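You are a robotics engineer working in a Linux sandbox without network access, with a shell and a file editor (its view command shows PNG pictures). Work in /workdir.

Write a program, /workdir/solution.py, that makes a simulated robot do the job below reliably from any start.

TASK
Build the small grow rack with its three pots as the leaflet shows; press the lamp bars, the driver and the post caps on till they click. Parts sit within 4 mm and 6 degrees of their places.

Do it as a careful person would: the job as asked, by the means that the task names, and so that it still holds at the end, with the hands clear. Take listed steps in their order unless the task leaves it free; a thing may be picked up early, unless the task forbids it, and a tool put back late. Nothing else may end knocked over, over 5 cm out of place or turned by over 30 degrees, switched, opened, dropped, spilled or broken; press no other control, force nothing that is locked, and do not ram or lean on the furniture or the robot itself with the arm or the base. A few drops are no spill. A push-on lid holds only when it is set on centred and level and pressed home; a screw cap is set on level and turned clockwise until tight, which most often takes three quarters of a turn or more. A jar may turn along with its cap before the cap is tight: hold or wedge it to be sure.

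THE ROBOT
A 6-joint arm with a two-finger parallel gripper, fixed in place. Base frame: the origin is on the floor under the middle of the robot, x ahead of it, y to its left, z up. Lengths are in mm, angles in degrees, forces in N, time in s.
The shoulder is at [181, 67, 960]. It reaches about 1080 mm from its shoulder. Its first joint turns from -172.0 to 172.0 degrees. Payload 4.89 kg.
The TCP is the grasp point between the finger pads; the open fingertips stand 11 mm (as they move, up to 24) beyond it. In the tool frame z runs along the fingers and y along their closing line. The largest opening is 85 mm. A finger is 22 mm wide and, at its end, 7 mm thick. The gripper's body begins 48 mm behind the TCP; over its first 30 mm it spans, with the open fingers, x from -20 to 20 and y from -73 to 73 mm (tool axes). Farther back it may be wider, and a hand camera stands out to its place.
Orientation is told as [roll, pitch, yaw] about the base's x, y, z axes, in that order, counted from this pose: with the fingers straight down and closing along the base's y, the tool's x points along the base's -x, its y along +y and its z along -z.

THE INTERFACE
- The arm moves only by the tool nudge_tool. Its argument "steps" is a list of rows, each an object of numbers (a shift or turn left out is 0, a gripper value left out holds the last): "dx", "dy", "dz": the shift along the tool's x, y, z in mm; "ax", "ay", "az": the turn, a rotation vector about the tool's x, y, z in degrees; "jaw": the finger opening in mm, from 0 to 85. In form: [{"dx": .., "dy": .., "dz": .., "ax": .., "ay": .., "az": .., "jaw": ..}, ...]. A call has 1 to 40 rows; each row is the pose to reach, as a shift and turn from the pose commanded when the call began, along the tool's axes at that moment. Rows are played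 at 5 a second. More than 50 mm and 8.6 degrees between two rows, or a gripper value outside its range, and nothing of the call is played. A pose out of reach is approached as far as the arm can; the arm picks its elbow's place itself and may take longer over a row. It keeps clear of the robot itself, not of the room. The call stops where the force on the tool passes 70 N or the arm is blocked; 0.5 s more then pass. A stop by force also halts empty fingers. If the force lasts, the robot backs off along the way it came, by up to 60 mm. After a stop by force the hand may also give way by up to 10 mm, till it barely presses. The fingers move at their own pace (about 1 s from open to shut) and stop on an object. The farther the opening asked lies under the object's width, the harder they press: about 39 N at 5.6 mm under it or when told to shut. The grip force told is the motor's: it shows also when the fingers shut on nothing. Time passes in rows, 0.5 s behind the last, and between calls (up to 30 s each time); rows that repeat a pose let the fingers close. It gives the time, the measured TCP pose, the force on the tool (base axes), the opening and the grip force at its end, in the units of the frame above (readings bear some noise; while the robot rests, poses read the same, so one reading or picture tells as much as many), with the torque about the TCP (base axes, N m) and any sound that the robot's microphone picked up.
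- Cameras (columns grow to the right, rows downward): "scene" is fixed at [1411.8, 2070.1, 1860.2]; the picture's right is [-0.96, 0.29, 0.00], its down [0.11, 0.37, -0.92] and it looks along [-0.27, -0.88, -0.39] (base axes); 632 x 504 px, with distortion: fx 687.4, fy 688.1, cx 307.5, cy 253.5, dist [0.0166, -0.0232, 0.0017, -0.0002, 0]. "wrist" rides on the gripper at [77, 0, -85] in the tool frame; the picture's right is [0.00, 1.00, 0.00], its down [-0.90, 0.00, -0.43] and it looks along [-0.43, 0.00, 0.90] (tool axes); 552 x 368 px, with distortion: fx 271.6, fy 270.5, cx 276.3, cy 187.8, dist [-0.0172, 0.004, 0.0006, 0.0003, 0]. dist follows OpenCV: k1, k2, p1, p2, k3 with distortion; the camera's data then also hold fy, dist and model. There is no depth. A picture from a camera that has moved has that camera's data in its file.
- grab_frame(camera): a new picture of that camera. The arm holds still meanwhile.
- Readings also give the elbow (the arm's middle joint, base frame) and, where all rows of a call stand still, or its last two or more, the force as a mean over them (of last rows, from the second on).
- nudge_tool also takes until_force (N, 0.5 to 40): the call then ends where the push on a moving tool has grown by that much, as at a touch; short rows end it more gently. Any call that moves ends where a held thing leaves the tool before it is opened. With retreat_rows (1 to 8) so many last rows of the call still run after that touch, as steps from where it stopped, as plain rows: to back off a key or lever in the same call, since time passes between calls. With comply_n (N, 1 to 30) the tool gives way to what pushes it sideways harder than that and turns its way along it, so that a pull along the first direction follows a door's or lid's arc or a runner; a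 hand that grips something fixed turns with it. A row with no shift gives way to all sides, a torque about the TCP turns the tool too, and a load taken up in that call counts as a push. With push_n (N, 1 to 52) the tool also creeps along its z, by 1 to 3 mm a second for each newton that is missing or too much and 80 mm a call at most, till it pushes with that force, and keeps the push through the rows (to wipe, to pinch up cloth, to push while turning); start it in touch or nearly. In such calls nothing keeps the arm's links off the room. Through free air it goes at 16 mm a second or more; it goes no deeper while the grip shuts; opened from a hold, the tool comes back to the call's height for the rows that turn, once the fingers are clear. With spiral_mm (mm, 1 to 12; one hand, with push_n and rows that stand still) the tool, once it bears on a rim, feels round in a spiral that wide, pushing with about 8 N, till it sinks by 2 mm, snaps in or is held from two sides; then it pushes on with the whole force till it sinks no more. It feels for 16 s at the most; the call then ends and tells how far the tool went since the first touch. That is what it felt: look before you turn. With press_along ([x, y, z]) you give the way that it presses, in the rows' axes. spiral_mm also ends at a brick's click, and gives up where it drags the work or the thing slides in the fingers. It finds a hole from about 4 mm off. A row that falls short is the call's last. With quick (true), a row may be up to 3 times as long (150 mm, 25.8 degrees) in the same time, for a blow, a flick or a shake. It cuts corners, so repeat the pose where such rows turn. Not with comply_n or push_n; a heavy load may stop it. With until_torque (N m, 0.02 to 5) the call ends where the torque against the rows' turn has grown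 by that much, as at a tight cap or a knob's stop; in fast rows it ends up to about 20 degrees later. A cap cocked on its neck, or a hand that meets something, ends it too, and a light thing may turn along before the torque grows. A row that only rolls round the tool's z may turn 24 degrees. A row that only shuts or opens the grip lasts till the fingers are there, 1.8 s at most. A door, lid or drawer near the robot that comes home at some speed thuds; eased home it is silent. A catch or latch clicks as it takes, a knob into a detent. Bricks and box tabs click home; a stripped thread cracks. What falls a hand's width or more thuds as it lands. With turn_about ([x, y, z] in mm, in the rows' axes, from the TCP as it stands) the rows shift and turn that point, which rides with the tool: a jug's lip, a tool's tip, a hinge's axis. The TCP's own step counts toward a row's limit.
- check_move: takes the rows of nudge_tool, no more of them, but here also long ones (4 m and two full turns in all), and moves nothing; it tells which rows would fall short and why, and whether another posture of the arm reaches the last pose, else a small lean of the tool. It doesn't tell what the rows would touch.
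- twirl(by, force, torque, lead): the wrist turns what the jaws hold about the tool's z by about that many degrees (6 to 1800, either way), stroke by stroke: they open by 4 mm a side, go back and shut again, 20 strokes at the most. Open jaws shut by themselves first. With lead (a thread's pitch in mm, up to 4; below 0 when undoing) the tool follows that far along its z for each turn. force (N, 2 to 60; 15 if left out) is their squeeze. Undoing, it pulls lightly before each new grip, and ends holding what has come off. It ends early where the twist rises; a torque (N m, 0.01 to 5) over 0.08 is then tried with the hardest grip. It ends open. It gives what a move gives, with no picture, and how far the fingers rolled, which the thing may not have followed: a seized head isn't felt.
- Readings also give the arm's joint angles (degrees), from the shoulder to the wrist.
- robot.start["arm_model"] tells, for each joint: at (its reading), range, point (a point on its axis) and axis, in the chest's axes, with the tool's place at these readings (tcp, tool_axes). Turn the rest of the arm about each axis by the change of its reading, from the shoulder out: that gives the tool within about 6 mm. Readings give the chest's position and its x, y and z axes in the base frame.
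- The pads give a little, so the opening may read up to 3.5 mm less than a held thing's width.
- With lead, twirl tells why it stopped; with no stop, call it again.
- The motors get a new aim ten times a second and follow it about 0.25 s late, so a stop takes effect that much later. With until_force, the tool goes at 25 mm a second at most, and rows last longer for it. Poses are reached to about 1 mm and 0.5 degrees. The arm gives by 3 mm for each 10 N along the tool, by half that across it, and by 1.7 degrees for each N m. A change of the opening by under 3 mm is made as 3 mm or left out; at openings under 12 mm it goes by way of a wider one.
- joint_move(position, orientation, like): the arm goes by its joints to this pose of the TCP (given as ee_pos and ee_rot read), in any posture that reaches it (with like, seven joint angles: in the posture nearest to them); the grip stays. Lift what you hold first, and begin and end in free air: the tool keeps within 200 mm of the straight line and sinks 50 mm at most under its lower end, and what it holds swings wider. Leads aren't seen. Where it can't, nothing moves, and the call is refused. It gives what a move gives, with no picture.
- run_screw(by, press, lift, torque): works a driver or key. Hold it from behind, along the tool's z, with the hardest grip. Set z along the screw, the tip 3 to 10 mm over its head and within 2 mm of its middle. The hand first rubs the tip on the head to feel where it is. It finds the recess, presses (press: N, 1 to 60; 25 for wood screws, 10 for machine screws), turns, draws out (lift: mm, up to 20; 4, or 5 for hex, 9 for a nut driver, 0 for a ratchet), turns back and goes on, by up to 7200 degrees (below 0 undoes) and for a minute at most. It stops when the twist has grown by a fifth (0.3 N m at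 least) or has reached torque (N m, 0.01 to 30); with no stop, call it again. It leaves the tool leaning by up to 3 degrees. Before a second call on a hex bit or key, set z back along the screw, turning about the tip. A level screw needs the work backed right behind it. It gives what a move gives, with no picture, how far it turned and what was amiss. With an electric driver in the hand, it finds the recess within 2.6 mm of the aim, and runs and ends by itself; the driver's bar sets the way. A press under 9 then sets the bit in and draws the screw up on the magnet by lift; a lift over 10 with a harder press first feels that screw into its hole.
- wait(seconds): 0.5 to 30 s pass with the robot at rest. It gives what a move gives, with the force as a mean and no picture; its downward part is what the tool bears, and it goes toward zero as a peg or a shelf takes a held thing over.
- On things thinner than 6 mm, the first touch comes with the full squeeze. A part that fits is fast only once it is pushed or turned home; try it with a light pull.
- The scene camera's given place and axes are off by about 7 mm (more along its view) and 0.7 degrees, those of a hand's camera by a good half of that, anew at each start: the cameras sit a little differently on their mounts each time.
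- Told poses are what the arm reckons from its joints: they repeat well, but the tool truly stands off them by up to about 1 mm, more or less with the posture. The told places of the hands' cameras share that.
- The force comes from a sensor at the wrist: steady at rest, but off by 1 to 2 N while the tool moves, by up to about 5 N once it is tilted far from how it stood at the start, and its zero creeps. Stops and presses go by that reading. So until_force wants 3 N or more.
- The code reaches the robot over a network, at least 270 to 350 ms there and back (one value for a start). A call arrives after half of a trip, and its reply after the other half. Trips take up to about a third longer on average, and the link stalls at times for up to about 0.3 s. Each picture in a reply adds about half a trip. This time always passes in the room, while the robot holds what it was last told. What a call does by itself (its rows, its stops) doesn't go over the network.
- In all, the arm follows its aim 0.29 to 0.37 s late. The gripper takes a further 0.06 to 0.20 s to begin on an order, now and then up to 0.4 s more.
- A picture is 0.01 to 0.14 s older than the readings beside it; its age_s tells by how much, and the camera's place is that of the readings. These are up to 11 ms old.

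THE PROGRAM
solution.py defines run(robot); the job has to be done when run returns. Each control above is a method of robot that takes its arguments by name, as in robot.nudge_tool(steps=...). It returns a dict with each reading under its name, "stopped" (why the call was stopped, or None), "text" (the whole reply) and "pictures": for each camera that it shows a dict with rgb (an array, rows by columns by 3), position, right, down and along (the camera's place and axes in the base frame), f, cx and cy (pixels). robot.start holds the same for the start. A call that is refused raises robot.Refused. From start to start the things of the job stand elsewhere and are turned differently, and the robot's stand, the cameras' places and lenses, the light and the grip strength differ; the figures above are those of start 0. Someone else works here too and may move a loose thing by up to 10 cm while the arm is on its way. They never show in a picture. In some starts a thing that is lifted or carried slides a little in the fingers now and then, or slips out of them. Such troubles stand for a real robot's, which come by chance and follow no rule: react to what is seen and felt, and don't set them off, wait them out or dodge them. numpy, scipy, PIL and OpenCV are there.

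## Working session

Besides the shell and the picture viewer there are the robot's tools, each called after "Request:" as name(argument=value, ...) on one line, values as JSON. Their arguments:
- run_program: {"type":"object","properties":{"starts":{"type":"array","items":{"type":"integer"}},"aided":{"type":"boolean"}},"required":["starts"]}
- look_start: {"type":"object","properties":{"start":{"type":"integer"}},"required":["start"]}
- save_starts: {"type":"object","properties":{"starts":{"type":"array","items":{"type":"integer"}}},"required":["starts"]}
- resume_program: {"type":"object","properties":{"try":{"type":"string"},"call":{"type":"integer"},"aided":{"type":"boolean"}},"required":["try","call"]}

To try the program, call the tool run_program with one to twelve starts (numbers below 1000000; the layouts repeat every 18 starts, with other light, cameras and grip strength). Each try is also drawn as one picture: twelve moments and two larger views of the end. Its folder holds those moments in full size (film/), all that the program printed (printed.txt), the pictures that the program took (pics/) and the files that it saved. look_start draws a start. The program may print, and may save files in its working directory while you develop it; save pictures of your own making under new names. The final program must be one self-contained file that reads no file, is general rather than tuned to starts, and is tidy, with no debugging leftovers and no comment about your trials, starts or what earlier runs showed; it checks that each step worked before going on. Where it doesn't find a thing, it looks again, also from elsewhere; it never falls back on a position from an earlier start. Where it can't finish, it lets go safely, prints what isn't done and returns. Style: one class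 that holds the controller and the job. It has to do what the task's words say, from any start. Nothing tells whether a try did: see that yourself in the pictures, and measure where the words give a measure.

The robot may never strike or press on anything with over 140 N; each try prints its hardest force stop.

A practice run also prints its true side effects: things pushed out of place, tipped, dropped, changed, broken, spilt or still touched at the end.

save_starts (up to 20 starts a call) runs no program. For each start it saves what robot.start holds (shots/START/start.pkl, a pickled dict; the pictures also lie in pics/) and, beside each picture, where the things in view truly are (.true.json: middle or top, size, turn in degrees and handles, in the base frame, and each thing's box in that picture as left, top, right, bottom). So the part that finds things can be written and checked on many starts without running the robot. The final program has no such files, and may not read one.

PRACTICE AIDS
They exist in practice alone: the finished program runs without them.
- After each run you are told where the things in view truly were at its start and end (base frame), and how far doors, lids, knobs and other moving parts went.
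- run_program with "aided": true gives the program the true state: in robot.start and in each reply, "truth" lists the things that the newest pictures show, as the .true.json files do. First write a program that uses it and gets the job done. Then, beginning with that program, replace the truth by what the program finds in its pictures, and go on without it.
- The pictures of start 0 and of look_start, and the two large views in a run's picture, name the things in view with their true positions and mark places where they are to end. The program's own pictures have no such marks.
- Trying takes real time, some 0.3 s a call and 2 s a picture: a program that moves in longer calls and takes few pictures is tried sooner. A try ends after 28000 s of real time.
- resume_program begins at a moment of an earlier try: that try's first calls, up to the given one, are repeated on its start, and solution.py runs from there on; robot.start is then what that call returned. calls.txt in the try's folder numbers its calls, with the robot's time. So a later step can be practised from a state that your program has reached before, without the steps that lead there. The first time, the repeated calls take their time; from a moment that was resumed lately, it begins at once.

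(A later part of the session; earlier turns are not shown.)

```bash
cd /workdir; cat > dev/base.py <<'E'
import numpy as np, pickle, json
from scipy.spatial.transform import Rotation as Rot
R0=np.diag([-1.,1.,-1.])
def rpy2R(r): return Rot.from_euler('xyz',r,degrees=True).as_matrix()@R0
def R2rpy(R): return Rot.from_matrix(R@R0.T).as_euler('xyz',degrees=True)
U=np.array([1,1,0])/2**.5; V=np.array([1,-1,0])/2**.5; Z=np.array([0,0,1.])
class Arm:
    def __init__(s,robot):
        s.r=robot; s.last=robot.start
        s.p=np.array(robot.start['ee_pos'],float); s.R=rpy2R(robot.start['ee_rot']); s.shots=[]
    def rows(s,p,R,step=45,ang=8,jaw=None):
        d=s.R.T@(np.array(p,float)-s.p); w=Rot.from_matrix(s.R.T@R).as_rotvec(degrees=True)
        n=int(max(1,np.ceil(np.linalg.norm(d)/step),np.ceil(np.linalg.norm(w)/ang)))
        out=[]
        for i in range(1,n+1):
            k=i/n; row=dict(dx=d[0]*k,dy=d[1]*k,dz=d[2]*k,ax=w[0]*k,ay=w[1]*k,az=w[2]*k)
            row={a:float(b) for a,b in row.items()}
            if jaw is not None: row['jaw']=jaw
            out.append(row)
        return out
    def go(s,p,R=None,step=45,jaw=None,hold=0,**kw):
        R=s.R if R is None else R
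        rows=s.rows(p,R,step,jaw=jaw); rows+= [rows[-1]]*hold
        r=s.r.nudge_tool(steps=rows,**kw); s.last=r
        s.p=np.array(p,float); s.R=R
        if r['stopped'] or np.linalg.norm(s.p-r['ee_pos'])>5:
            print('STOP',r['text']); s.p=np.array(r['ee_pos'],float); s.R=rpy2R(r['ee_rot'])
        return r
    def look(s,name='',cam='wrist'):
        r=s.r.grab_frame(camera=cam); pic=r['pictures'][cam]
        s.shots.append(dict(name=name,pic=pic,truth=r.get('truth'),ee_pos=r.get('ee_pos'),ee_rot=r.get('ee_rot')))
        return r
    def save(s): pickle.dump(s.shots,open('shots.pkl','wb'))
E
cat dev/base.py > solution.py; cat >> solution.py <<'E'
def run(robot):
    a=Arm(robot)
    tr=robot.start['truth']
    print(type(tr), tr if not isinstance(tr,list) else tr[:2])
    o=np.array([852.,-95,0])
    P=lambda u,v,z:o+u*U+v*V+z*Z
    r=a.go(P(-215,100,1020),rpy2R([0,-20,-45]))
    print(r['text'], r.keys())
    r=a.look('leaf0'); print(r['text'])
    a.go(P(-215,200,1000),rpy2R([0,-20,-45])); a.look('leaf1')
    a.go(P(-215,100,1000),rpy2R([0,0,-45])); a.look('base')
    for u in (-650,-450,-250,-50,150):
        a.go(P(u,0,1000),rpy2R([0,15,-45])); a.look('scan')
    a.save()
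E
```

```text
(no output)
```

Request:
run_program(starts=[0], aided=true)

```text
start 0: the program ran to its end; ended at 22 s after 16 calls; force stops 0; side effects: none; picture: runs/003_start0/film.png
truly, at the start (base frame, mm): drip tray middle [437.0, -655.0, 756.0], turned -125.0 degrees; kale pot middle [622.0, -573.0, 780.0], turned -138.0 degrees; shiso pot middle [495.0, -445.0, 780.0], turned -135.0 degrees; radish pot middle [453.0, -393.0, 780.0], turned -44.0 degrees; chrome post middle [852.0, -95.0, 835.0], turned -135.0 degrees; tapered collar middle [479.0, -337.0, 758.0], turned 85.0 degrees; chrome post middle [898.0, -141.0, 835.0], turned -135.0 degrees; tapered collar middle [560.0, -402.0, 758.0], turned -135.0 degrees; chrome post middle [944.0, -187.0, 835.0], turned -135.0 degrees; tapered collar middle [616.0, -442.0, 758.0], turned 63.0 degrees; chrome post middle [990.0, -233.0, 835.0], turned -135.0 degrees; tapered collar middle [518.0, -508.0, 758.0], turned -110.0 degrees; lamp frame middle [1059.0, -30.0, 760.0], turned 71.0 degrees; lamp bar middle [700.0, -247.0, 763.0], turned -135.0 degrees; lamp bar middle [671.0, -127.0, 754.0], turned 53.0 degrees; clip-on driver middle [693.0, -537.0, 762.0], turned -45.0 degrees
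truly, at the end (base frame, mm): drip tray middle [437.0, -655.0, 756.0], turned -125.0 degrees; kale pot middle [622.0, -573.0, 780.0], turned -138.0 degrees; shiso pot middle [495.0, -445.0, 780.0], turned -135.0 degrees; radish pot middle [453.0, -393.0, 780.0], turned -44.0 degrees; chrome post middle [852.0, -95.0, 835.0], turned -135.0 degrees; tapered collar middle [479.0, -337.0, 758.0], turned 85.0 degrees; chrome post middle [898.0, -141.0, 835.0], turned -135.0 degrees; tapered collar middle [560.0, -402.0, 758.0], turned -135.0 degrees; chrome post middle [944.0, -187.0, 835.0], turned -135.0 degrees; tapered collar middle [616.0, -442.0, 758.0], turned 63.0 degrees; chrome post middle [990.0, -233.0, 835.0], turned -135.0 degrees; tapered collar middle [518.0, -508.0, 758.0], turned -110.0 degrees; lamp frame middle [1059.0, -30.0, 760.0], turned 71.0 degrees; lamp bar middle [700.0, -247.0, 763.0], turned -135.0 degrees; lamp bar middle [671.0, -127.0, 754.0], turned 53.0 degrees; clip-on driver middle [693.0, -537.0, 762.0], turned -45.0 degrees
<class 'list'> [{'name': 'drip tray', 'centre': [437.0, -655.0, 756.0], 'size': [225.0, 85.0, 20.0], 'yaw': -125.0, 'tilt': 3, 'foot_top_z': [740.0, 772.0]}, {'name': 'kale pot', 'centre': [622.0, -573.0, 780.0], 'size': [52.0, 52.0, 64.0], 'yaw': -138.0, 'tilt': 0, 'foot_top_z': [748.0, 812.0]}]
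t: 2.6
ee_pos: [770.6, -316.9, 1019.4]
ee_rot: [0.1, -19.9, -45.1]
wrist_force: [0.8, 1.0, -0.5]
torque: [-0.16, 0.07, -0.05]
width: 85.3
gripper_force: 0.1
joint angles: [-32.7, 30.9, 0.0, 75.5, 125.9, 94.1, 11.7]
elbow: [247.9, -111.7, 1325.2]
joints allow a turn about the tool's z of: [160.0, -180.0]
chest position: [-0.1, 0.2, 960.0]
chest axes: [[1.0, 0.0001, 0.0], [-0.0001, 1.0, 0.0], [0.0, 0.0, 1.0]] dict_keys(['stopped', 'text', 't', 'ee_pos', 'ee_rot', 'wrist_force', 'torque', 'width', 'gripper_force', 'joint angles', 'elbow', "joints allow a turn about the tool's z of", 'chest position', 'chest axes', 'truth', 'pictures'])
taken
STOP t: 20.9
ee_pos: [878.7, -66.3, 1000.1]
ee_rot: [0.2, 14.8, -44.9]
wrist_force: [-0.6, -1.6, 0.4]
torque: [0.19, -0.1, -0.06]
width: 85.3
gripper_force: 0.1
joint angles: [-16.2, 67.2, 0.0, 3.1, 57.4, 82.8, 27.9]
elbow: [438.2, -102.0, 1124.0]
out of reach, approached as far as the arm can: row 3 (row 3: joint 3 at its end (1 is at the shoulder); short by 31.0 mm and 0.0 degrees)
joints allow a turn about the tool's z of: [140.0, -200.0]
chest position: [-0.1, 0.2, 960.0]
chest axes: [[1.0, 0.0001, 0.0], [-0.0001, 1.0, 0.0], [0.0, 0.0, 1.0]]
```

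```bash
cd /workdir; ls -R runs/003_start0 | head -50; cat runs/003_start0/calls.txt; cat > dev/show.py <<'E'
import sys,pickle,cv2,numpy as np
sh=pickle.load(open(sys.argv[1],'rb'))
idx=[int(i) for i in sys.argv[2].split(',')] if len(sys.argv)>2 and sys.argv[2]!='all' else range(len(sh))
sc=float(sys.argv[3]) if len(sys.argv)>3 else 1
cols=int(sys.argv[4]) if len(sys.argv)>4 else 2
ims=[]
for i in idx:
    im=sh[i]['pic']['rgb'][::-1,::-1,::-1].copy()
    im=cv2.resize(im,None,fx=sc,fy=sc,interpolation=cv2.INTER_CUBIC)
    cv2.putText(im,f"{i} {sh[i]['name']}",(5,15),0,0.5,(0,255,255),1)
    ims.append(im)
while len(ims)%cols: ims.append(ims[0]*0)
cv2.imwrite('tmp/a.png',np.vstack([np.hstack(ims[i:i+cols]) for i in range(0,len(ims),cols)]))
E
python3 dev/show.py runs/003_start0/shots.pkl 0,1 1.5 2
```

```text
runs/003_start0:
calls.txt
film
film.png
pics
printed.txt
shots.pkl
solution.py

runs/003_start0/film:
00_0s.png
01_0s.png
02_5s.png
03_5s.png
04_5s.png
05_10s.png
06_10s.png
07_16s.png
08_16s.png
09_16s.png
10_22s.png
11_22s.png

runs/003_start0/pics:
000_scene.json
000_scene.png
000_wrist.json
000_wrist.png
002_wrist.json
002_wrist.png
004_wrist.json
004_wrist.png
007_wrist.json
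007_wrist.png
010_wrist.json
010_wrist.png
012_wrist.json
012_wrist.png
015_wrist.json
015_wrist.png
017_wrist.json
017_wrist.png
019_wrist.json
019_wrist.png
1 2.6 s nudge_tool
2 3.0 s grab_frame
3 4.7 s nudge_tool
4 5.0 s grab_frame
5 6.8 s nudge_tool
6 7.1 s grab_frame
7 10.4 s nudge_tool
8 10.8 s grab_frame
9 12.9 s nudge_tool
10 13.3 s grab_frame
11 16.4 s nudge_tool
12 16.7 s grab_frame
13 18.9 s nudge_tool
14 19.2 s grab_frame
15 20.9 s nudge_tool
16 21.3 s grab_frame
```

View /workdir/tmp/a.png

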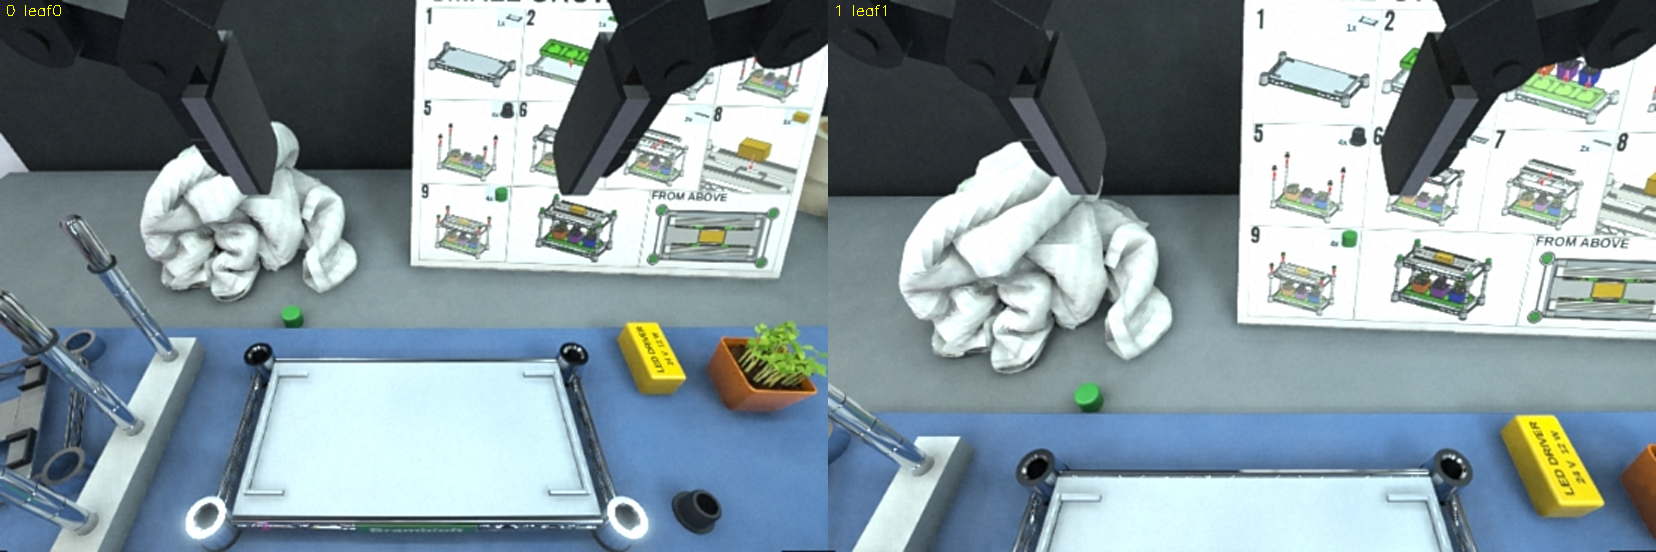

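```bash
cd /workdir; cat > dev/geo.py <<'E'
import numpy as np, cv2, pickle
U=np.array([1,1,0])/2**.5; V=np.array([1,-1,0])/2**.5; Z=np.array([0,0,1.])
def K(p): return np.array([[p['f'],0,p['cx']],[0,p['fy'],p['cy']],[0,0,1]])
def RC(p): return np.array([p['right'],p['down'],p['along']]).T
def ray(p,x,y):
    n=cv2.undistortPoints(np.array([[[x,y]]],float),K(p),np.array(p['dist'],float))[0,0]
    d=RC(p)@np.array([n[0],n[1],1]); return d/np.linalg.norm(d)
def hit(p,x,y,z):
    d=ray(p,x,y); o=np.array(p['position']); return o+d*(z-o[2])/d[2]
def proj(p,P):
    P=np.asarray(P,float); c=(P-np.array(p['position']))@RC(p)
    x=c[...,0]/c[...,2]; y=c[...,1]/c[...,2]; k1,k2,p1,p2,k3=p['dist']; r2=np.minimum(x*x+y*y,4)
    g=1+k1*r2+k2*r2*r2
    xd=x*g+2*p1*x*y+p2*(r2+2*x*x); yd=y*g+p1*(r2+2*y*y)+2*p2*x*y
    return np.stack([xd*p['f']+p['cx'],yd*p['fy']+p['cy']],-1)
def tri(obs):
    A=np.zeros((3,3)); b=np.zeros(3)
    for p,x,y in obs:
        d=ray(p,x,y); M=np.eye(3)-np.outer(d,d); A+=M; b+=M@np.array(p['position'])
    return np.linalg.solve(A,b)
def unflip(x,y,s): return 551-((x+.5)/s-.5),367-((y+.5)/s-.5)
def plane(p,o,a,b,w,h,res):
    xs,ys=np.meshgrid(np.arange(int(w*res))/res,np.arange(int(h*res))/res)
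    q=proj(p,o+xs[...,None]*a+ys[...,None]*b).astype(np.float32)
    return cv2.remap(p['rgb'],q[...,0],q[...,1],cv2.INTER_CUBIC)
E
python3 -c "
import sys; sys.path.insert(0,'dev')
from geo import *
sh=pickle.load(open('runs/003_start0/shots.pkl','rb'))
o=np.array([852.,-95,0])
f=lambda P:np.round([(P-o)@U,(P-o)@V,P[2]])
p0,p1=sh[0]['pic'],sh[1]['pic']
print(f(hit(p0,*unflip(411,265,1.5),740)),f(hit(p0,*unflip(780,277,1.5),740)))
print(f(tri([(p0,*unflip(411,265,1.5)),(p1,*unflip(410,323,1.5))])))
print(f(tri([(p0,*unflip(429,17,1.5)),(p1,*unflip(1260-828,20,1.5))])))
print(f(tri([(p0,*unflip(652,196,1.5)),(p1,*unflip(1537-828,242,1.5))])))
for x,y in [(258,354),(573,353),(207,515),(627,516)]: print(f(hit(p0,*unflip(x,y,1.5),780)))
"; python3 dev/show.py runs/003_start0/shots.pkl 2,3,4,5,6,7 1 3
```

```text
[-213.  345.  740.] [-639.  323.  740.]
[-212.  337.  748.]
[-235.  572.  946.]
[-476.  369.  820.]
[-83. 194. 780.]
[-351.  194.  780.]
[-83.  72. 780.]
[-351.   71.  780.]
```

View /workdir/tmp/a.png

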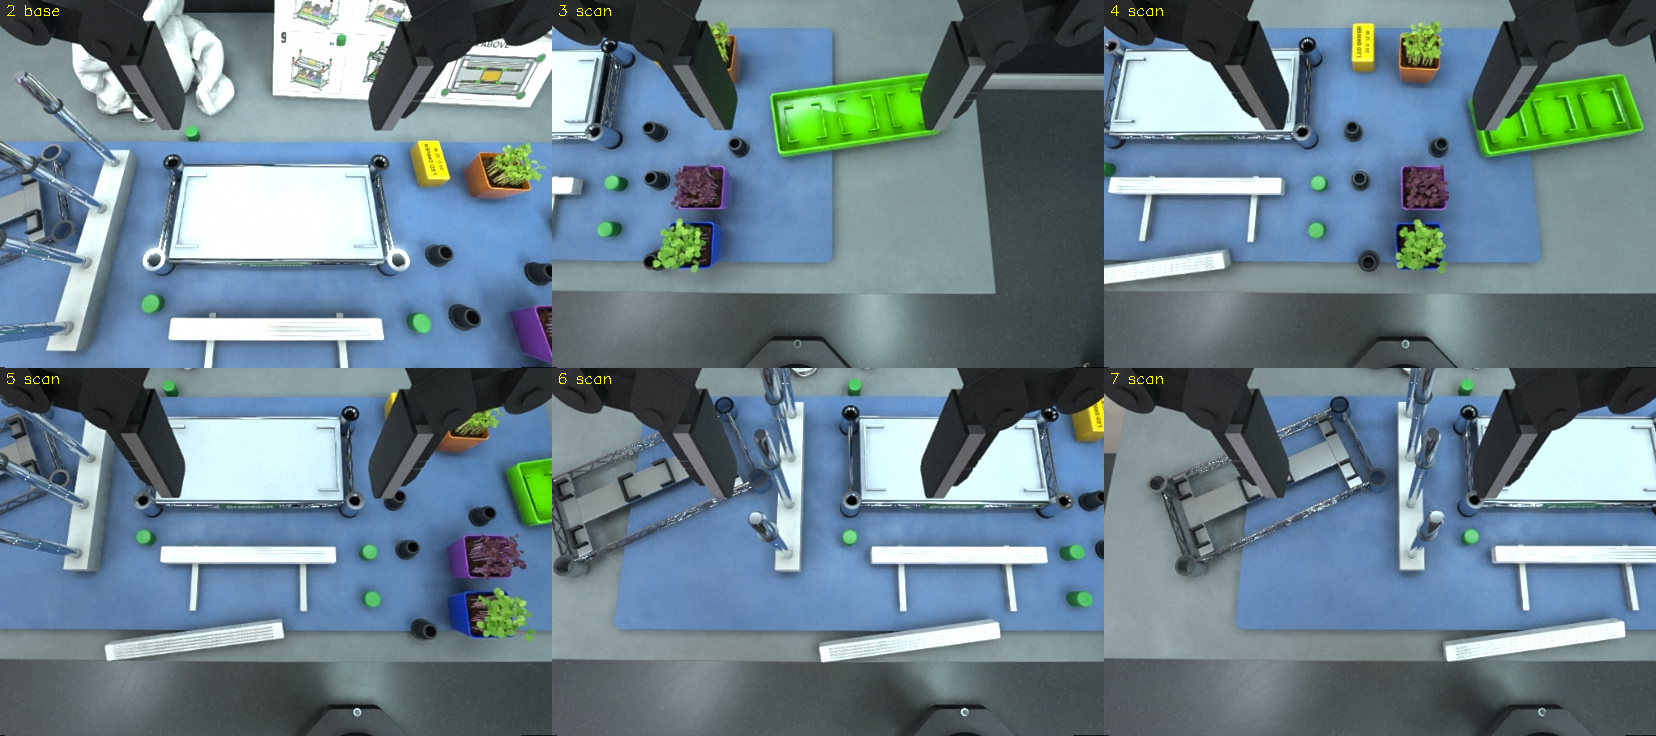

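```bash
cd /workdir; cat >> dev/base.py <<'E'
CAM=np.array([77.,0,-85]); CAL=np.array([-.43,0,.903])
def campose(target,R,dist):
    return np.array(target,float)-R@CAL*dist-R@CAM
E
cat dev/base.py > solution.py; cat >> solution.py <<'E'
def run(robot):
    a=Arm(robot)
    o=np.array([852.,-95,0])
    P=lambda u,v,z:o+u*U+v*V+z*Z
    bl=P(-212,337,748); ex=(P(-632,315,748)-bl)/420.6
    n=np.cross(Z,ex); ey=n*np.sin(np.radians(30))+Z*np.cos(np.radians(30))
    R=rpy2R([0,-35,-48])
    a.go(P(-400,100,1050),R)
    a.go(campose(bl+ex*210+ey*200,R,330),R); a.look('all')
    for j,y in enumerate((85,160,240)):
        for x in ((55,160,265,370) if j%2==0 else (370,265,160,55)):
            a.go(campose(bl+ex*x+ey*y,R,185),R); a.look(f'{x} {y}')
    a.save()
E
```

```text
(no output)
```

Request:
run_program(starts=[0])

```text
start 0: the program ran to its end; ended at 34 s after 27 calls; force stops 0; side effects: none; picture: runs/004_start0/film.png
truly, at the start (base frame, mm): drip tray middle [437.0, -655.0, 756.0], turned -125.0 degrees; kale pot middle [622.0, -573.0, 780.0], turned -138.0 degrees; shiso pot middle [495.0, -445.0, 780.0], turned -135.0 degrees; radish pot middle [453.0, -393.0, 780.0], turned -44.0 degrees; chrome post middle [852.0, -95.0, 835.0], turned -135.0 degrees; tapered collar middle [479.0, -337.0, 758.0], turned 85.0 degrees; chrome post middle [898.0, -141.0, 835.0], turned -135.0 degrees; tapered collar middle [560.0, -402.0, 758.0], turned -135.0 degrees; chrome post middle [944.0, -187.0, 835.0], turned -135.0 degrees; tapered collar middle [616.0, -442.0, 758.0], turned 63.0 degrees; chrome post middle [990.0, -233.0, 835.0], turned -135.0 degrees; tapered collar middle [518.0, -508.0, 758.0], turned -110.0 degrees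; lamp frame middle [1059.0, -30.0, 760.0], turned 71.0 degrees; lamp bar middle [700.0, -247.0, 763.0], turned -135.0 degrees; lamp bar middle [671.0, -127.0, 754.0], turned 53.0 degrees; clip-on driver middle [693.0, -537.0, 762.0], turned -45.0 degrees
truly, at the end (base frame, mm): drip tray middle [437.0, -655.0, 756.0], turned -125.0 degrees; kale pot middle [622.0, -573.0, 780.0], turned -138.0 degrees; shiso pot middle [495.0, -445.0, 780.0], turned -135.0 degrees; radish pot middle [453.0, -393.0, 780.0], turned -44.0 degrees; chrome post middle [852.0, -95.0, 835.0], turned -135.0 degrees; tapered collar middle [479.0, -337.0, 758.0], turned 85.0 degrees; chrome post middle [898.0, -141.0, 835.0], turned -135.0 degrees; tapered collar middle [560.0, -402.0, 758.0], turned -135.0 degrees; chrome post middle [944.0, -187.0, 835.0], turned -135.0 degrees; tapered collar middle [616.0, -442.0, 758.0], turned 63.0 degrees; chrome post middle [990.0, -233.0, 835.0], turned -135.0 degrees; tapered collar middle [518.0, -508.0, 758.0], turned -110.0 degrees; lamp frame middle [1059.0, -30.0, 760.0], turned 71.0 degrees; lamp bar middle [700.0, -247.0, 763.0], turned -135.0 degrees; lamp bar middle [671.0, -127.0, 754.0], turned 53.0 degrees; clip-on driver middle [693.0, -537.0, 762.0], turned -45.0 degrees
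STOP t: 25.1
ee_pos: [927.2, -550.9, 974.2]
ee_rot: [0.1, -35.0, -48.1]
wrist_force: [2.0, 1.6, -1.3]
torque: [-0.27, 0.18, -0.24]
width: 85.3
gripper_force: 0.1
joint angles: [-38.7, 78.1, 0.0, 2.0, 114.8, 95.3, 7.7]
elbow: [389.2, -254.1, 1047.8]
out of reach, approached as far as the arm can: row 1 (row 1: joint 3 at its end (1 is at the shoulder); short by 16.0 mm and 0.0 degrees)
joints allow a turn about the tool's z of: [160.0, -180.0]
chest position: [-0.1, 0.2, 960.0]
chest axes: [[1.0, 0.0, 0.0], [0.0, 1.0, 0.0], [0.0, 0.0, 1.0]]
STOP t: 27.0
ee_pos: [906.8, -580.9, 988.8]
ee_rot: [0.2, -35.3, -48.1]
wrist_force: [2.2, 1.8, -1.2]
torque: [-0.27, 0.21, -0.27]
width: 85.3
gripper_force: 0.1
joint angles: [-41.0, 77.5, 0.0, 1.1, 113.8, 93.9, 5.8]
elbow: [378.1, -267.0, 1052.2]
out of reach, approached as far as the arm can: row 2 (row 2: joint 3 at its end (1 is at the shoulder); short by 40.0 mm and 0.0 degrees)
joints allow a turn about the tool's z of: [170.0, -180.0]
chest position: [-0.1, 0.2, 960.0]
chest axes: [[1.0, -0.0001, 0.0], [0.0001, 1.0, 0.0], [0.0, 0.0, 1.0]]
```

```bash
cd /workdir; python3 dev/show.py runs/004_start0/shots.pkl 0,9,10,11 1.6 2
```

```text
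(no output)
```

View /workdir/tmp/a.png

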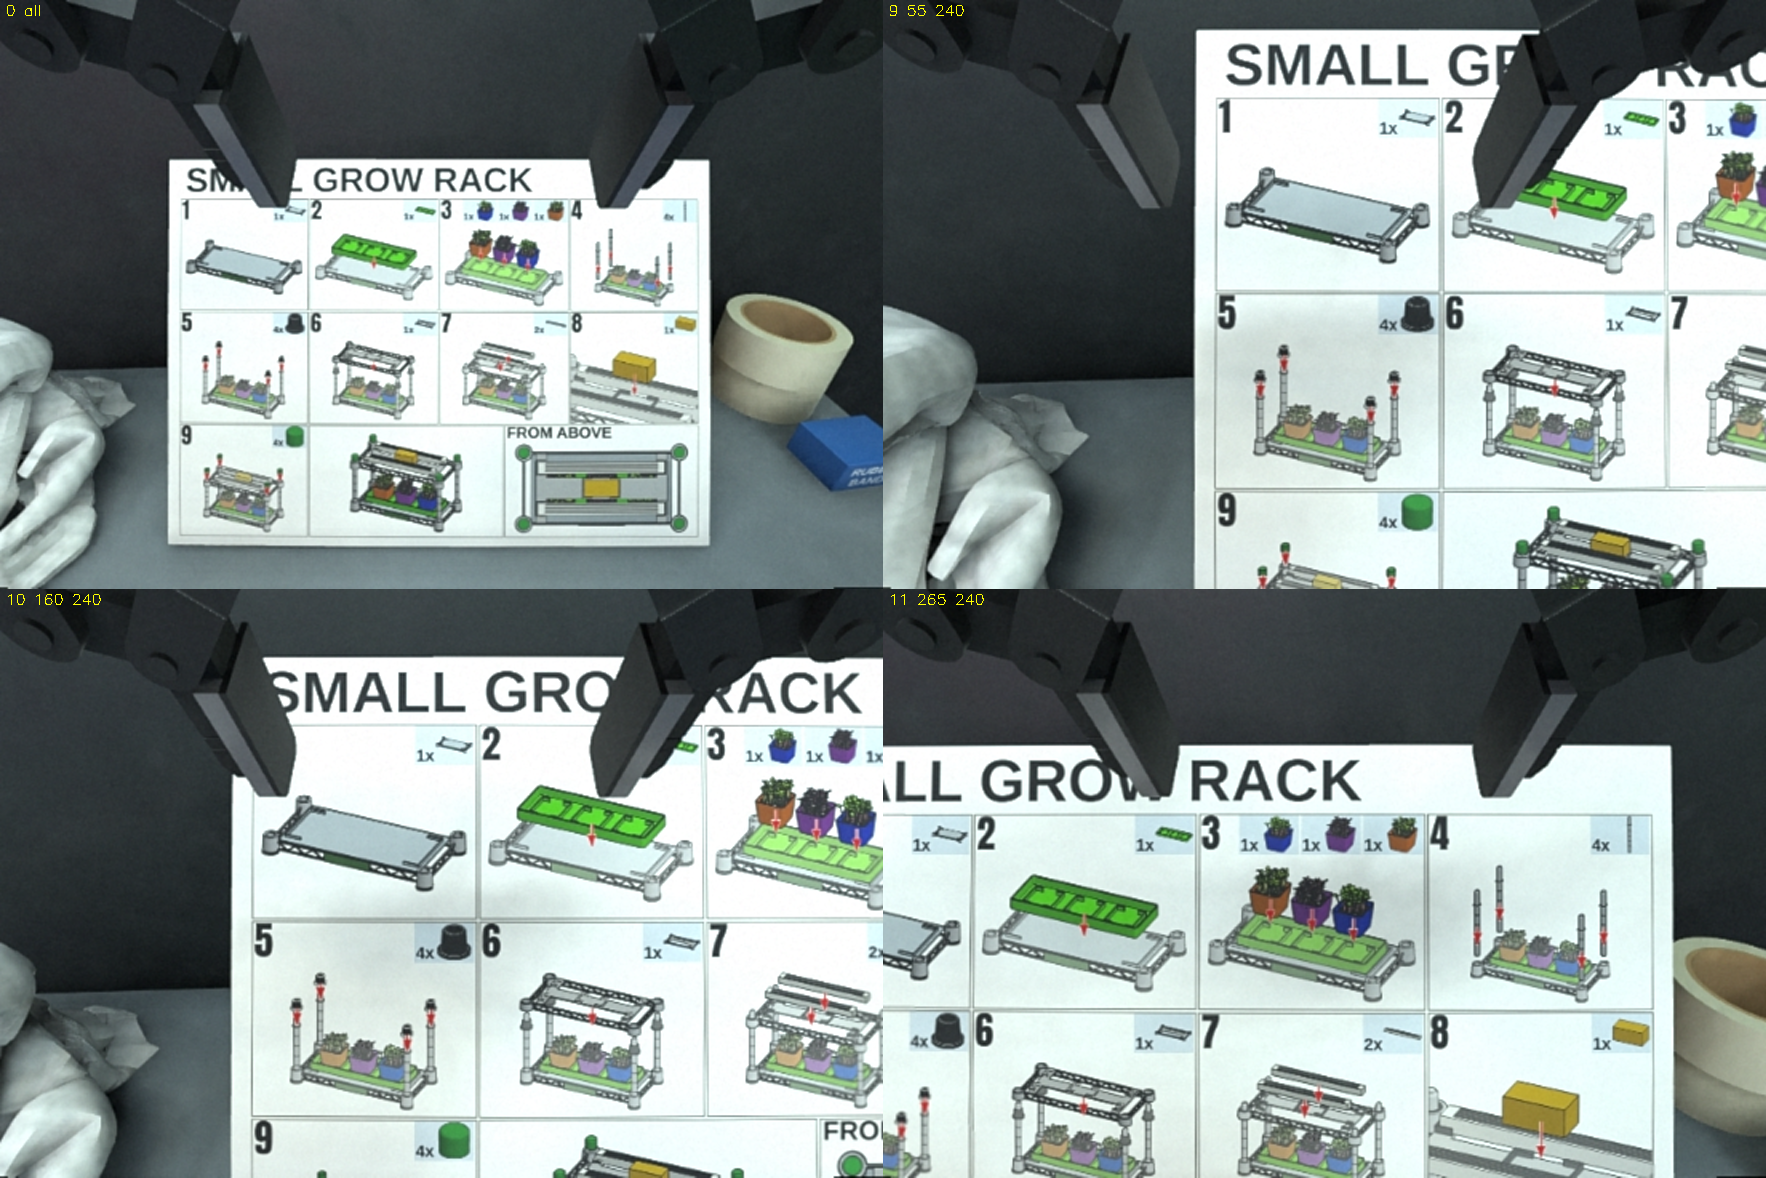

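```bash
cd /workdir; python3 -c "
import pickle,cv2,numpy as np
sh=pickle.load(open('runs/004_start0/shots.pkl','rb'))
f=lambda i:sh[i]['pic']['rgb'][::-1,::-1,::-1]
a=cv2.resize(f(3)[60:330,90:520],None,fx=3.4,fy=3.4,interpolation=cv2.INTER_LANCZOS4)
cv2.imwrite('tmp/a.png',a)
"
```

```text
(no output)
```

View /workdir/tmp/a.png

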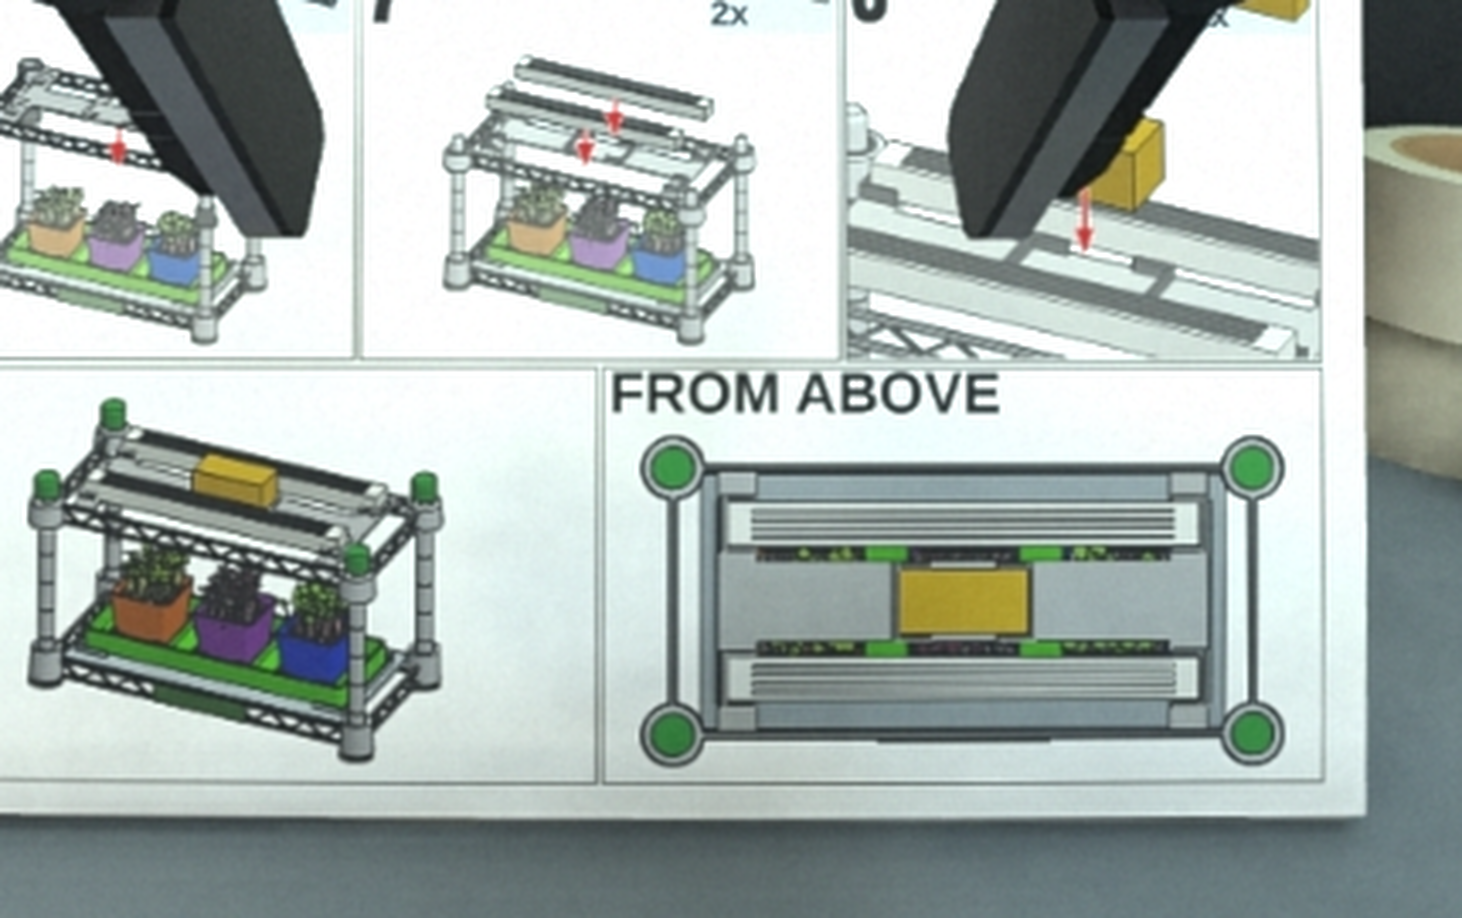

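```bash
cd /workdir; cat dev/base.py > solution.py; cat >> solution.py <<'E'
def run(robot):
    a=Arm(robot)
    o=np.array([640.,-95,0])
    P=lambda u,v,z:o+u*U+v*V+z*Z
    def view(name,t,pitch,yaw,d):
        R=rpy2R([0,pitch,yaw]); p=campose(t,R,d)
        top=max(a.p[2],p[2],960)
        if a.p[2]<top-1: a.go([a.p[0],a.p[1],top])
        a.go([p[0],p[1],top],R)
        a.go(p,R,hold=2); a.look(name)
    for yaw in (-45,45,-135):
        view('base',P(-217,133,770),15,yaw,330)
    view('basec',P(-351,72,770),20,-45,165)
    view('basec',P(-351,72,770),-20,-45,165)
    view('basec',P(-351,72,770),-10,45,165)
    F=np.array([816,23,760.]); fx=np.array([np.cos(np.radians(-74)),np.sin(np.radians(-74)),0])
    view('frame',F,20,16,260)
    view('frame',F,10,16,180)
    view('frame',F,-20,16,180)
    view('frame',F-fx*100,15,16,165)
    view('frame',F-fx*100,-20,16,165)
    view('frame',F-fx*100,-20,106,165)
    view('frame',F,-10,106,165)
    view('post',P(0,0,890),-35,-45,170)
    view('post',P(0,0,830),-35,-45,260)
    view('post',P(0,0,920),15,-45,160)
    view('bar',P(-215,0,763),10,-45,180)
    view('bar',P(-146,-117,750),10,-45,180)
    view('bar',P(-146,-117,750),40,-45,180)
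    view('collar',np.array([311,-325,758]),20,-45,160)
    view('collar',np.array([311,-325,758]),-25,-45,160)
    view('tray',np.array([263,-628,758]),20,-137,200)
    view('tray',np.array([263,-628,758]),-15,-137,200)
    view('driver',np.array([481,-537,762]),-10,-45,170)
    a.save()
    for s in a.shots:
        for t in s['truth']:
            if t['name'] not in ('chrome post','tapered collar','lamp bar','drip tray','lamp frame','clip-on driver') and 'pot' not in t['name']: print(s['name'],t)
E
```

```text
(no output)
```

Request:
run_program(starts=[6], aided=true)

```text
start 6: the program ran to its end; ended at 151 s after 91 calls; force stops 0; side effects: none; picture: runs/005_start6/film.png
truly, at the start (base frame, mm): drip tray middle [263.0, -628.0, 758.0], turned -47.0 degrees; kale pot middle [376.0, -600.0, 780.0], turned -151.0 degrees; shiso pot middle [248.0, -397.0, 780.0], turned -65.0 degrees; radish pot middle [327.0, -472.0, 780.0], turned -41.0 degrees; chrome post middle [640.0, -95.0, 835.0], turned -135.0 degrees; tapered collar middle [311.0, -325.0, 758.0], turned -27.0 degrees; chrome post middle [686.0, -141.0, 835.0], turned -135.0 degrees; tapered collar middle [187.0, -433.0, 758.0], turned -152.0 degrees; chrome post middle [732.0, -187.0, 835.0], turned -135.0 degrees; tapered collar middle [357.0, -531.0, 758.0], turned 29.0 degrees; chrome post middle [778.0, -233.0, 835.0], turned -135.0 degrees; tapered collar middle [286.0, -518.0, 758.0], turned -135.0 degrees; lamp frame middle [816.0, 23.0, 760.0], turned -74.0 degrees; lamp bar middle [488.0, -247.0, 763.0], turned -135.0 degrees; lamp bar middle [454.0, -116.0, 750.0], turned -136.0 degrees; clip-on driver middle [481.0, -537.0, 762.0], turned -45.0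 degrees
truly, at the end (base frame, mm): drip tray middle [263.0, -628.0, 758.0], turned -47.0 degrees; kale pot middle [376.0, -600.0, 780.0], turned -151.0 degrees; shiso pot middle [248.0, -397.0, 780.0], turned -65.0 degrees; radish pot middle [327.0, -472.0, 780.0], turned -41.0 degrees; chrome post middle [640.0, -95.0, 835.0], turned -135.0 degrees; tapered collar middle [311.0, -325.0, 758.0], turned -27.0 degrees; chrome post middle [686.0, -141.0, 835.0], turned -135.0 degrees; tapered collar middle [187.0, -433.0, 758.0], turned -152.0 degrees; chrome post middle [732.0, -187.0, 835.0], turned -135.0 degrees; tapered collar middle [357.0, -531.0, 758.0], turned 29.0 degrees; chrome post middle [778.0, -233.0, 835.0], turned -135.0 degrees; lamp frame middle [816.0, 23.0, 760.0], turned -74.0 degrees; lamp bar middle [488.0, -247.0, 763.0], turned -135.0 degrees; lamp bar middle [454.0, -116.0, 750.0], turned -136.0 degrees; clip-on driver middle [481.0, -537.0, 762.0], turned -45.0 degrees; post cap middle [366.0, -355.0, 756.0], turned -25.0 degrees
0], 'yaw': -25.0, 'tilt': 0, 'foot_top_z': [748.0, 765.0]}
basec {'name': 'post cap', 'centre': [366.0, -355.0, 756.0], 'size': [20.0, 20.0, 17.0], 'yaw': -25.0, 'tilt': 0, 'foot_top_z': [748.0, 765.0]}
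basec {'name': 'post cap', 'centre': [366.0, -355.0, 756.0], 'size': [20.0, 20.0, 17.0], 'yaw': -25.0, 'tilt': 0, 'foot_top_z': [748.0, 765.0]}
frame {'name': 'post cap', 'centre': [366.0, -355.0, 756.0], 'size': [20.0, 20.0, 17.0], 'yaw': -25.0, 'tilt': 0, 'foot_top_z': [748.0, 765.0]}
frame {'name': 'post cap', 'centre': [366.0, -355.0, 756.0], 'size': [20.0, 20.0, 17.0], 'yaw': -25.0, 'tilt': 0, 'foot_top_z': [748.0, 765.0]}
frame {'name': 'post cap', 'centre': [366.0, -355.0, 756.0], 'size': [20.0, 20.0, 17.0], 'yaw': -25.0, 'tilt': 0, 'foot_top_z': [748.0, 765.0]}
frame {'name': 'post cap', 'centre': [366.0, -355.0, 756.0], 'size': [20.0, 20.0, 17.0], 'yaw': -25.0, 'tilt': 0, 'foot_top_z': [748.0, 765.0]}
frame {'name': 'post cap', 'centre': [366.0, -355.0, 756.0], 'size': [20.0, 20.0, 17.0], 'yaw': -25.0, 'tilt': 0, 'foot_top_z': [748.0, 765.0]}
frame {'name': 'post cap', 'centre': [366.0, -355.0, 756.0], 'size': [20.0, 20.0, 17.0], 'yaw': -25.0, 'tilt': 0, 'foot_top_z': [748.0, 765.0]}
frame {'name': 'post cap', 'centre': [366.0, -355.0, 756.0], 'size': [20.0, 20.0, 17.0], 'yaw': -25.0, 'tilt': 0, 'foot_top_z': [748.0, 765.0]}
post {'name': 'post cap', 'centre': [366.0, -355.0, 756.0], 'size': [20.0, 20.0, 17.0], 'yaw': -25.0, 'tilt': 0, 'foot_top_z': [748.0, 765.0]}
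post {'name': 'post cap', 'centre': [366.0, -355.0, 756.0], 'size': [20.0, 20.0, 17.0], 'yaw': -25.0, 'tilt': 0, 'foot_top_z': [748.0, 765.0]}
post {'name': 'post cap', 'centre': [366.0, -355.0, 756.0], 'size': [20.0, 20.0, 17.0], 'yaw': -25.0, 'tilt': 0, 'foot_top_z': [748.0, 765.0]}
bar {'name': 'post cap', 'centre': [366.0, -355.0, 756.0], 'size': [20.0, 20.0, 17.0], 'yaw': -25.0, 'tilt': 0, 'foot_top_z': [748.0, 765.0]}
bar {'name': 'post cap', 'centre': [366.0, -355.0, 756.0], 'size': [20.0, 20.0, 17.0], 'yaw': -25.0, 'tilt': 0, 'foot_top_z': [748.0, 765.0]}
bar {'name': 'post cap', 'centre': [366.0, -355.0, 756.0], 'size': [20.0, 20.0, 17.0], 'yaw': -25.0, 'tilt': 0, 'foot_top_z': [748.0, 765.0]}
collar {'name': 'post cap', 'centre': [366.0, -355.0, 756.0], 'size': [20.0, 20.0, 17.0], 'yaw': -25.0, 'tilt': 0, 'foot_top_z': [748.0, 765.0]}
driver {'name': 'post cap', 'centre': [366.0, -355.0, 756.0], 'size': [20.0, 20.0, 17.0], 'yaw': -25.0, 'tilt': 0, 'foot_top_z': [748.0, 765.0]}
```

```bash
cd /workdir; grep -c STOP runs/005_start6/printed.txt; python3 dev/show.py runs/005_start6/shots.pkl 6,7,8,9,10,11 1.5 2
```

```text
0
```

View /workdir/tmp/a.png

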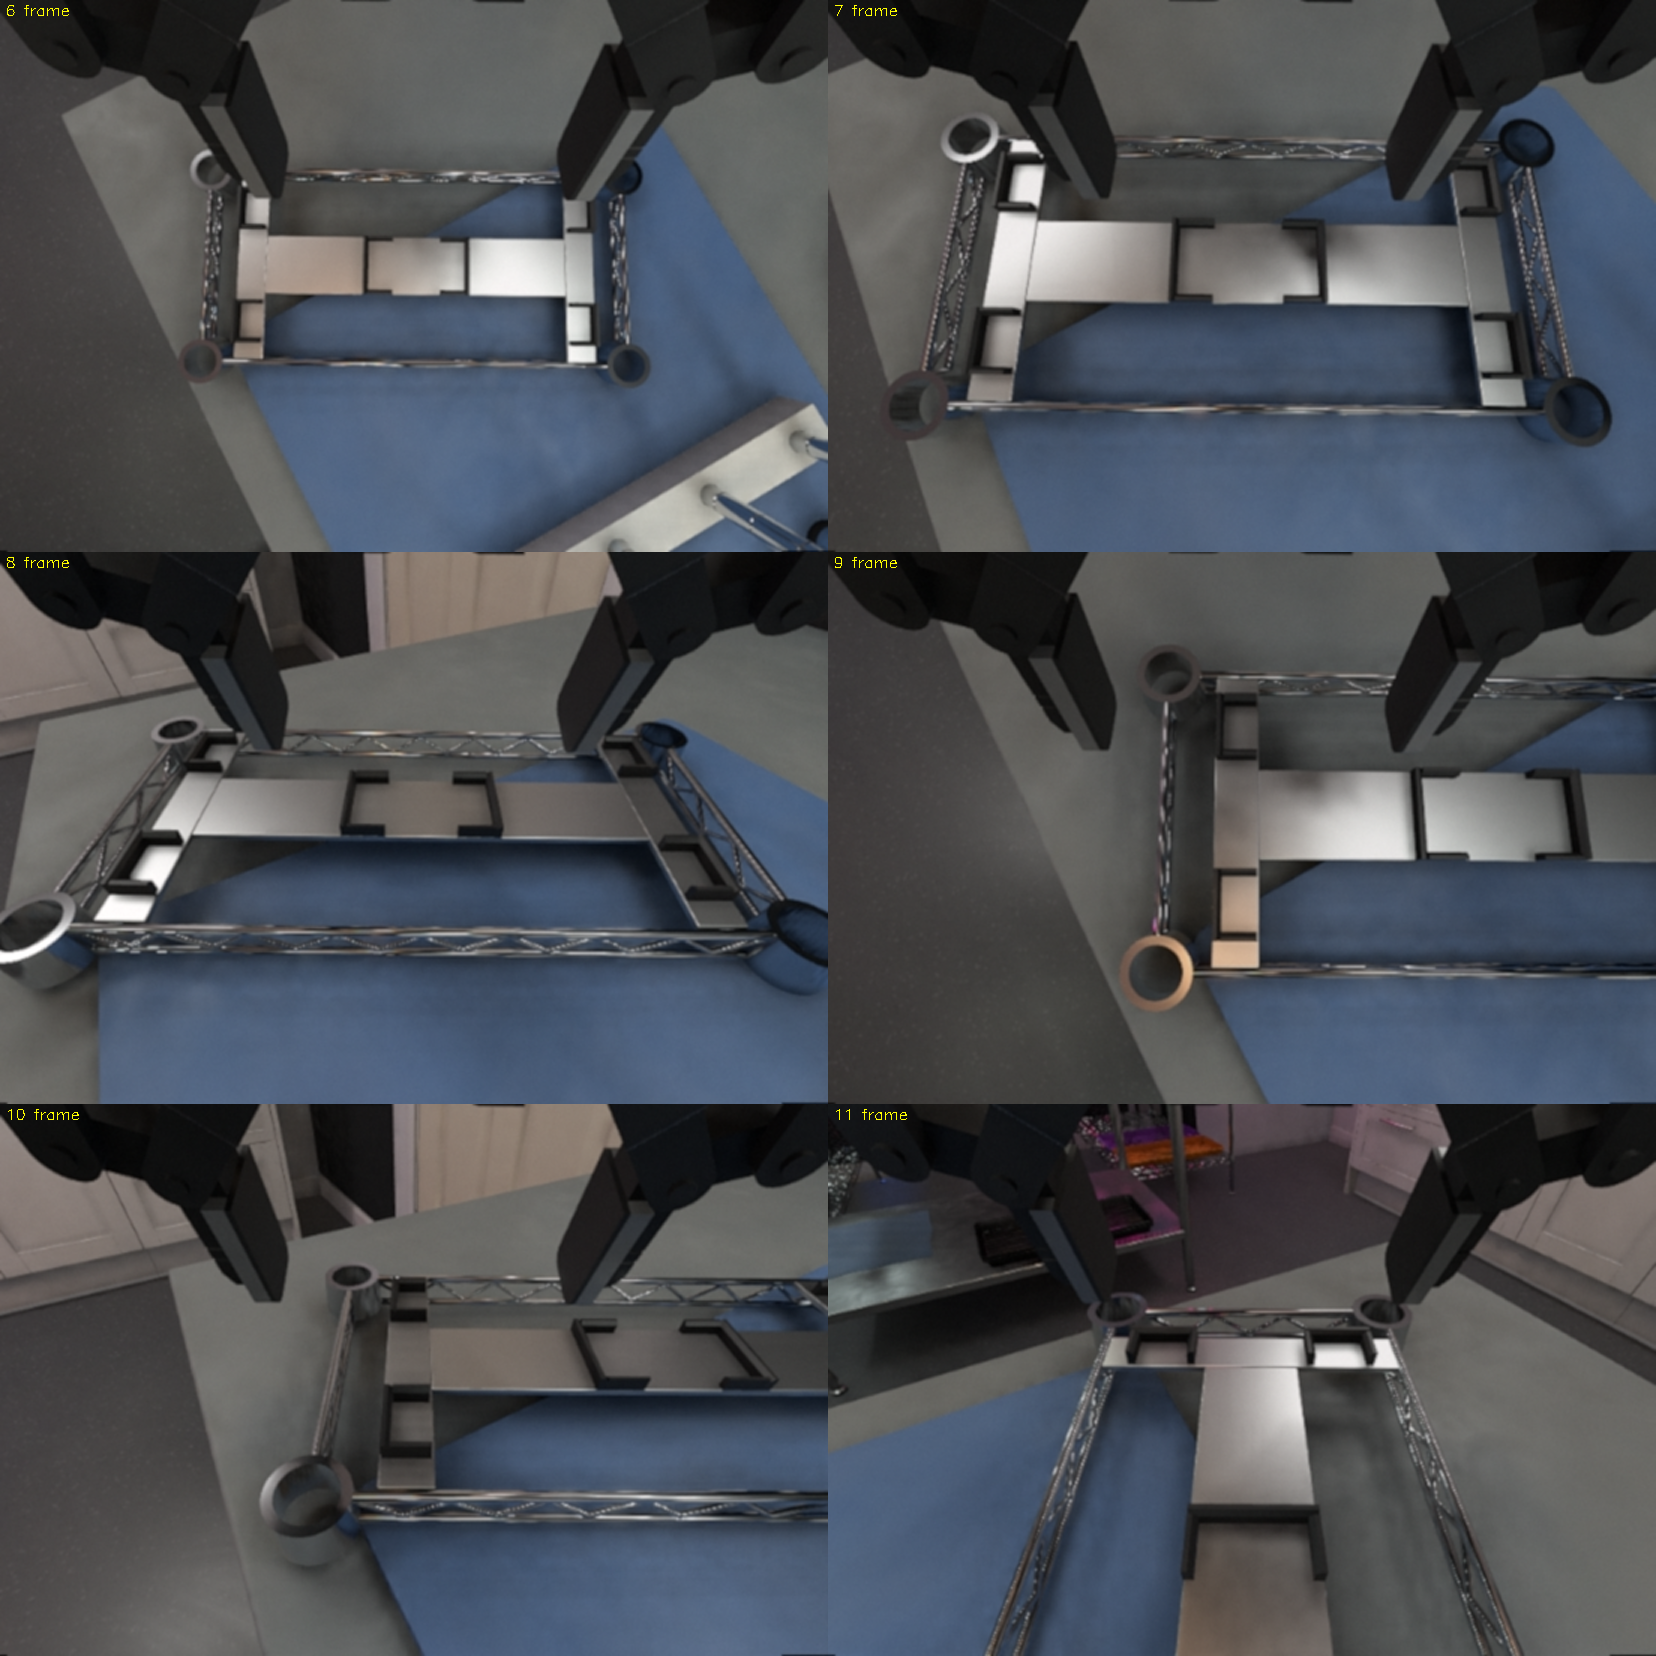

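```bash
cd /workdir; python3 dev/show.py runs/005_start6/shots.pkl 3,4,13,14,16,17,19,20,21,22,18,23 1.1 3
```

```text
(no output)
```

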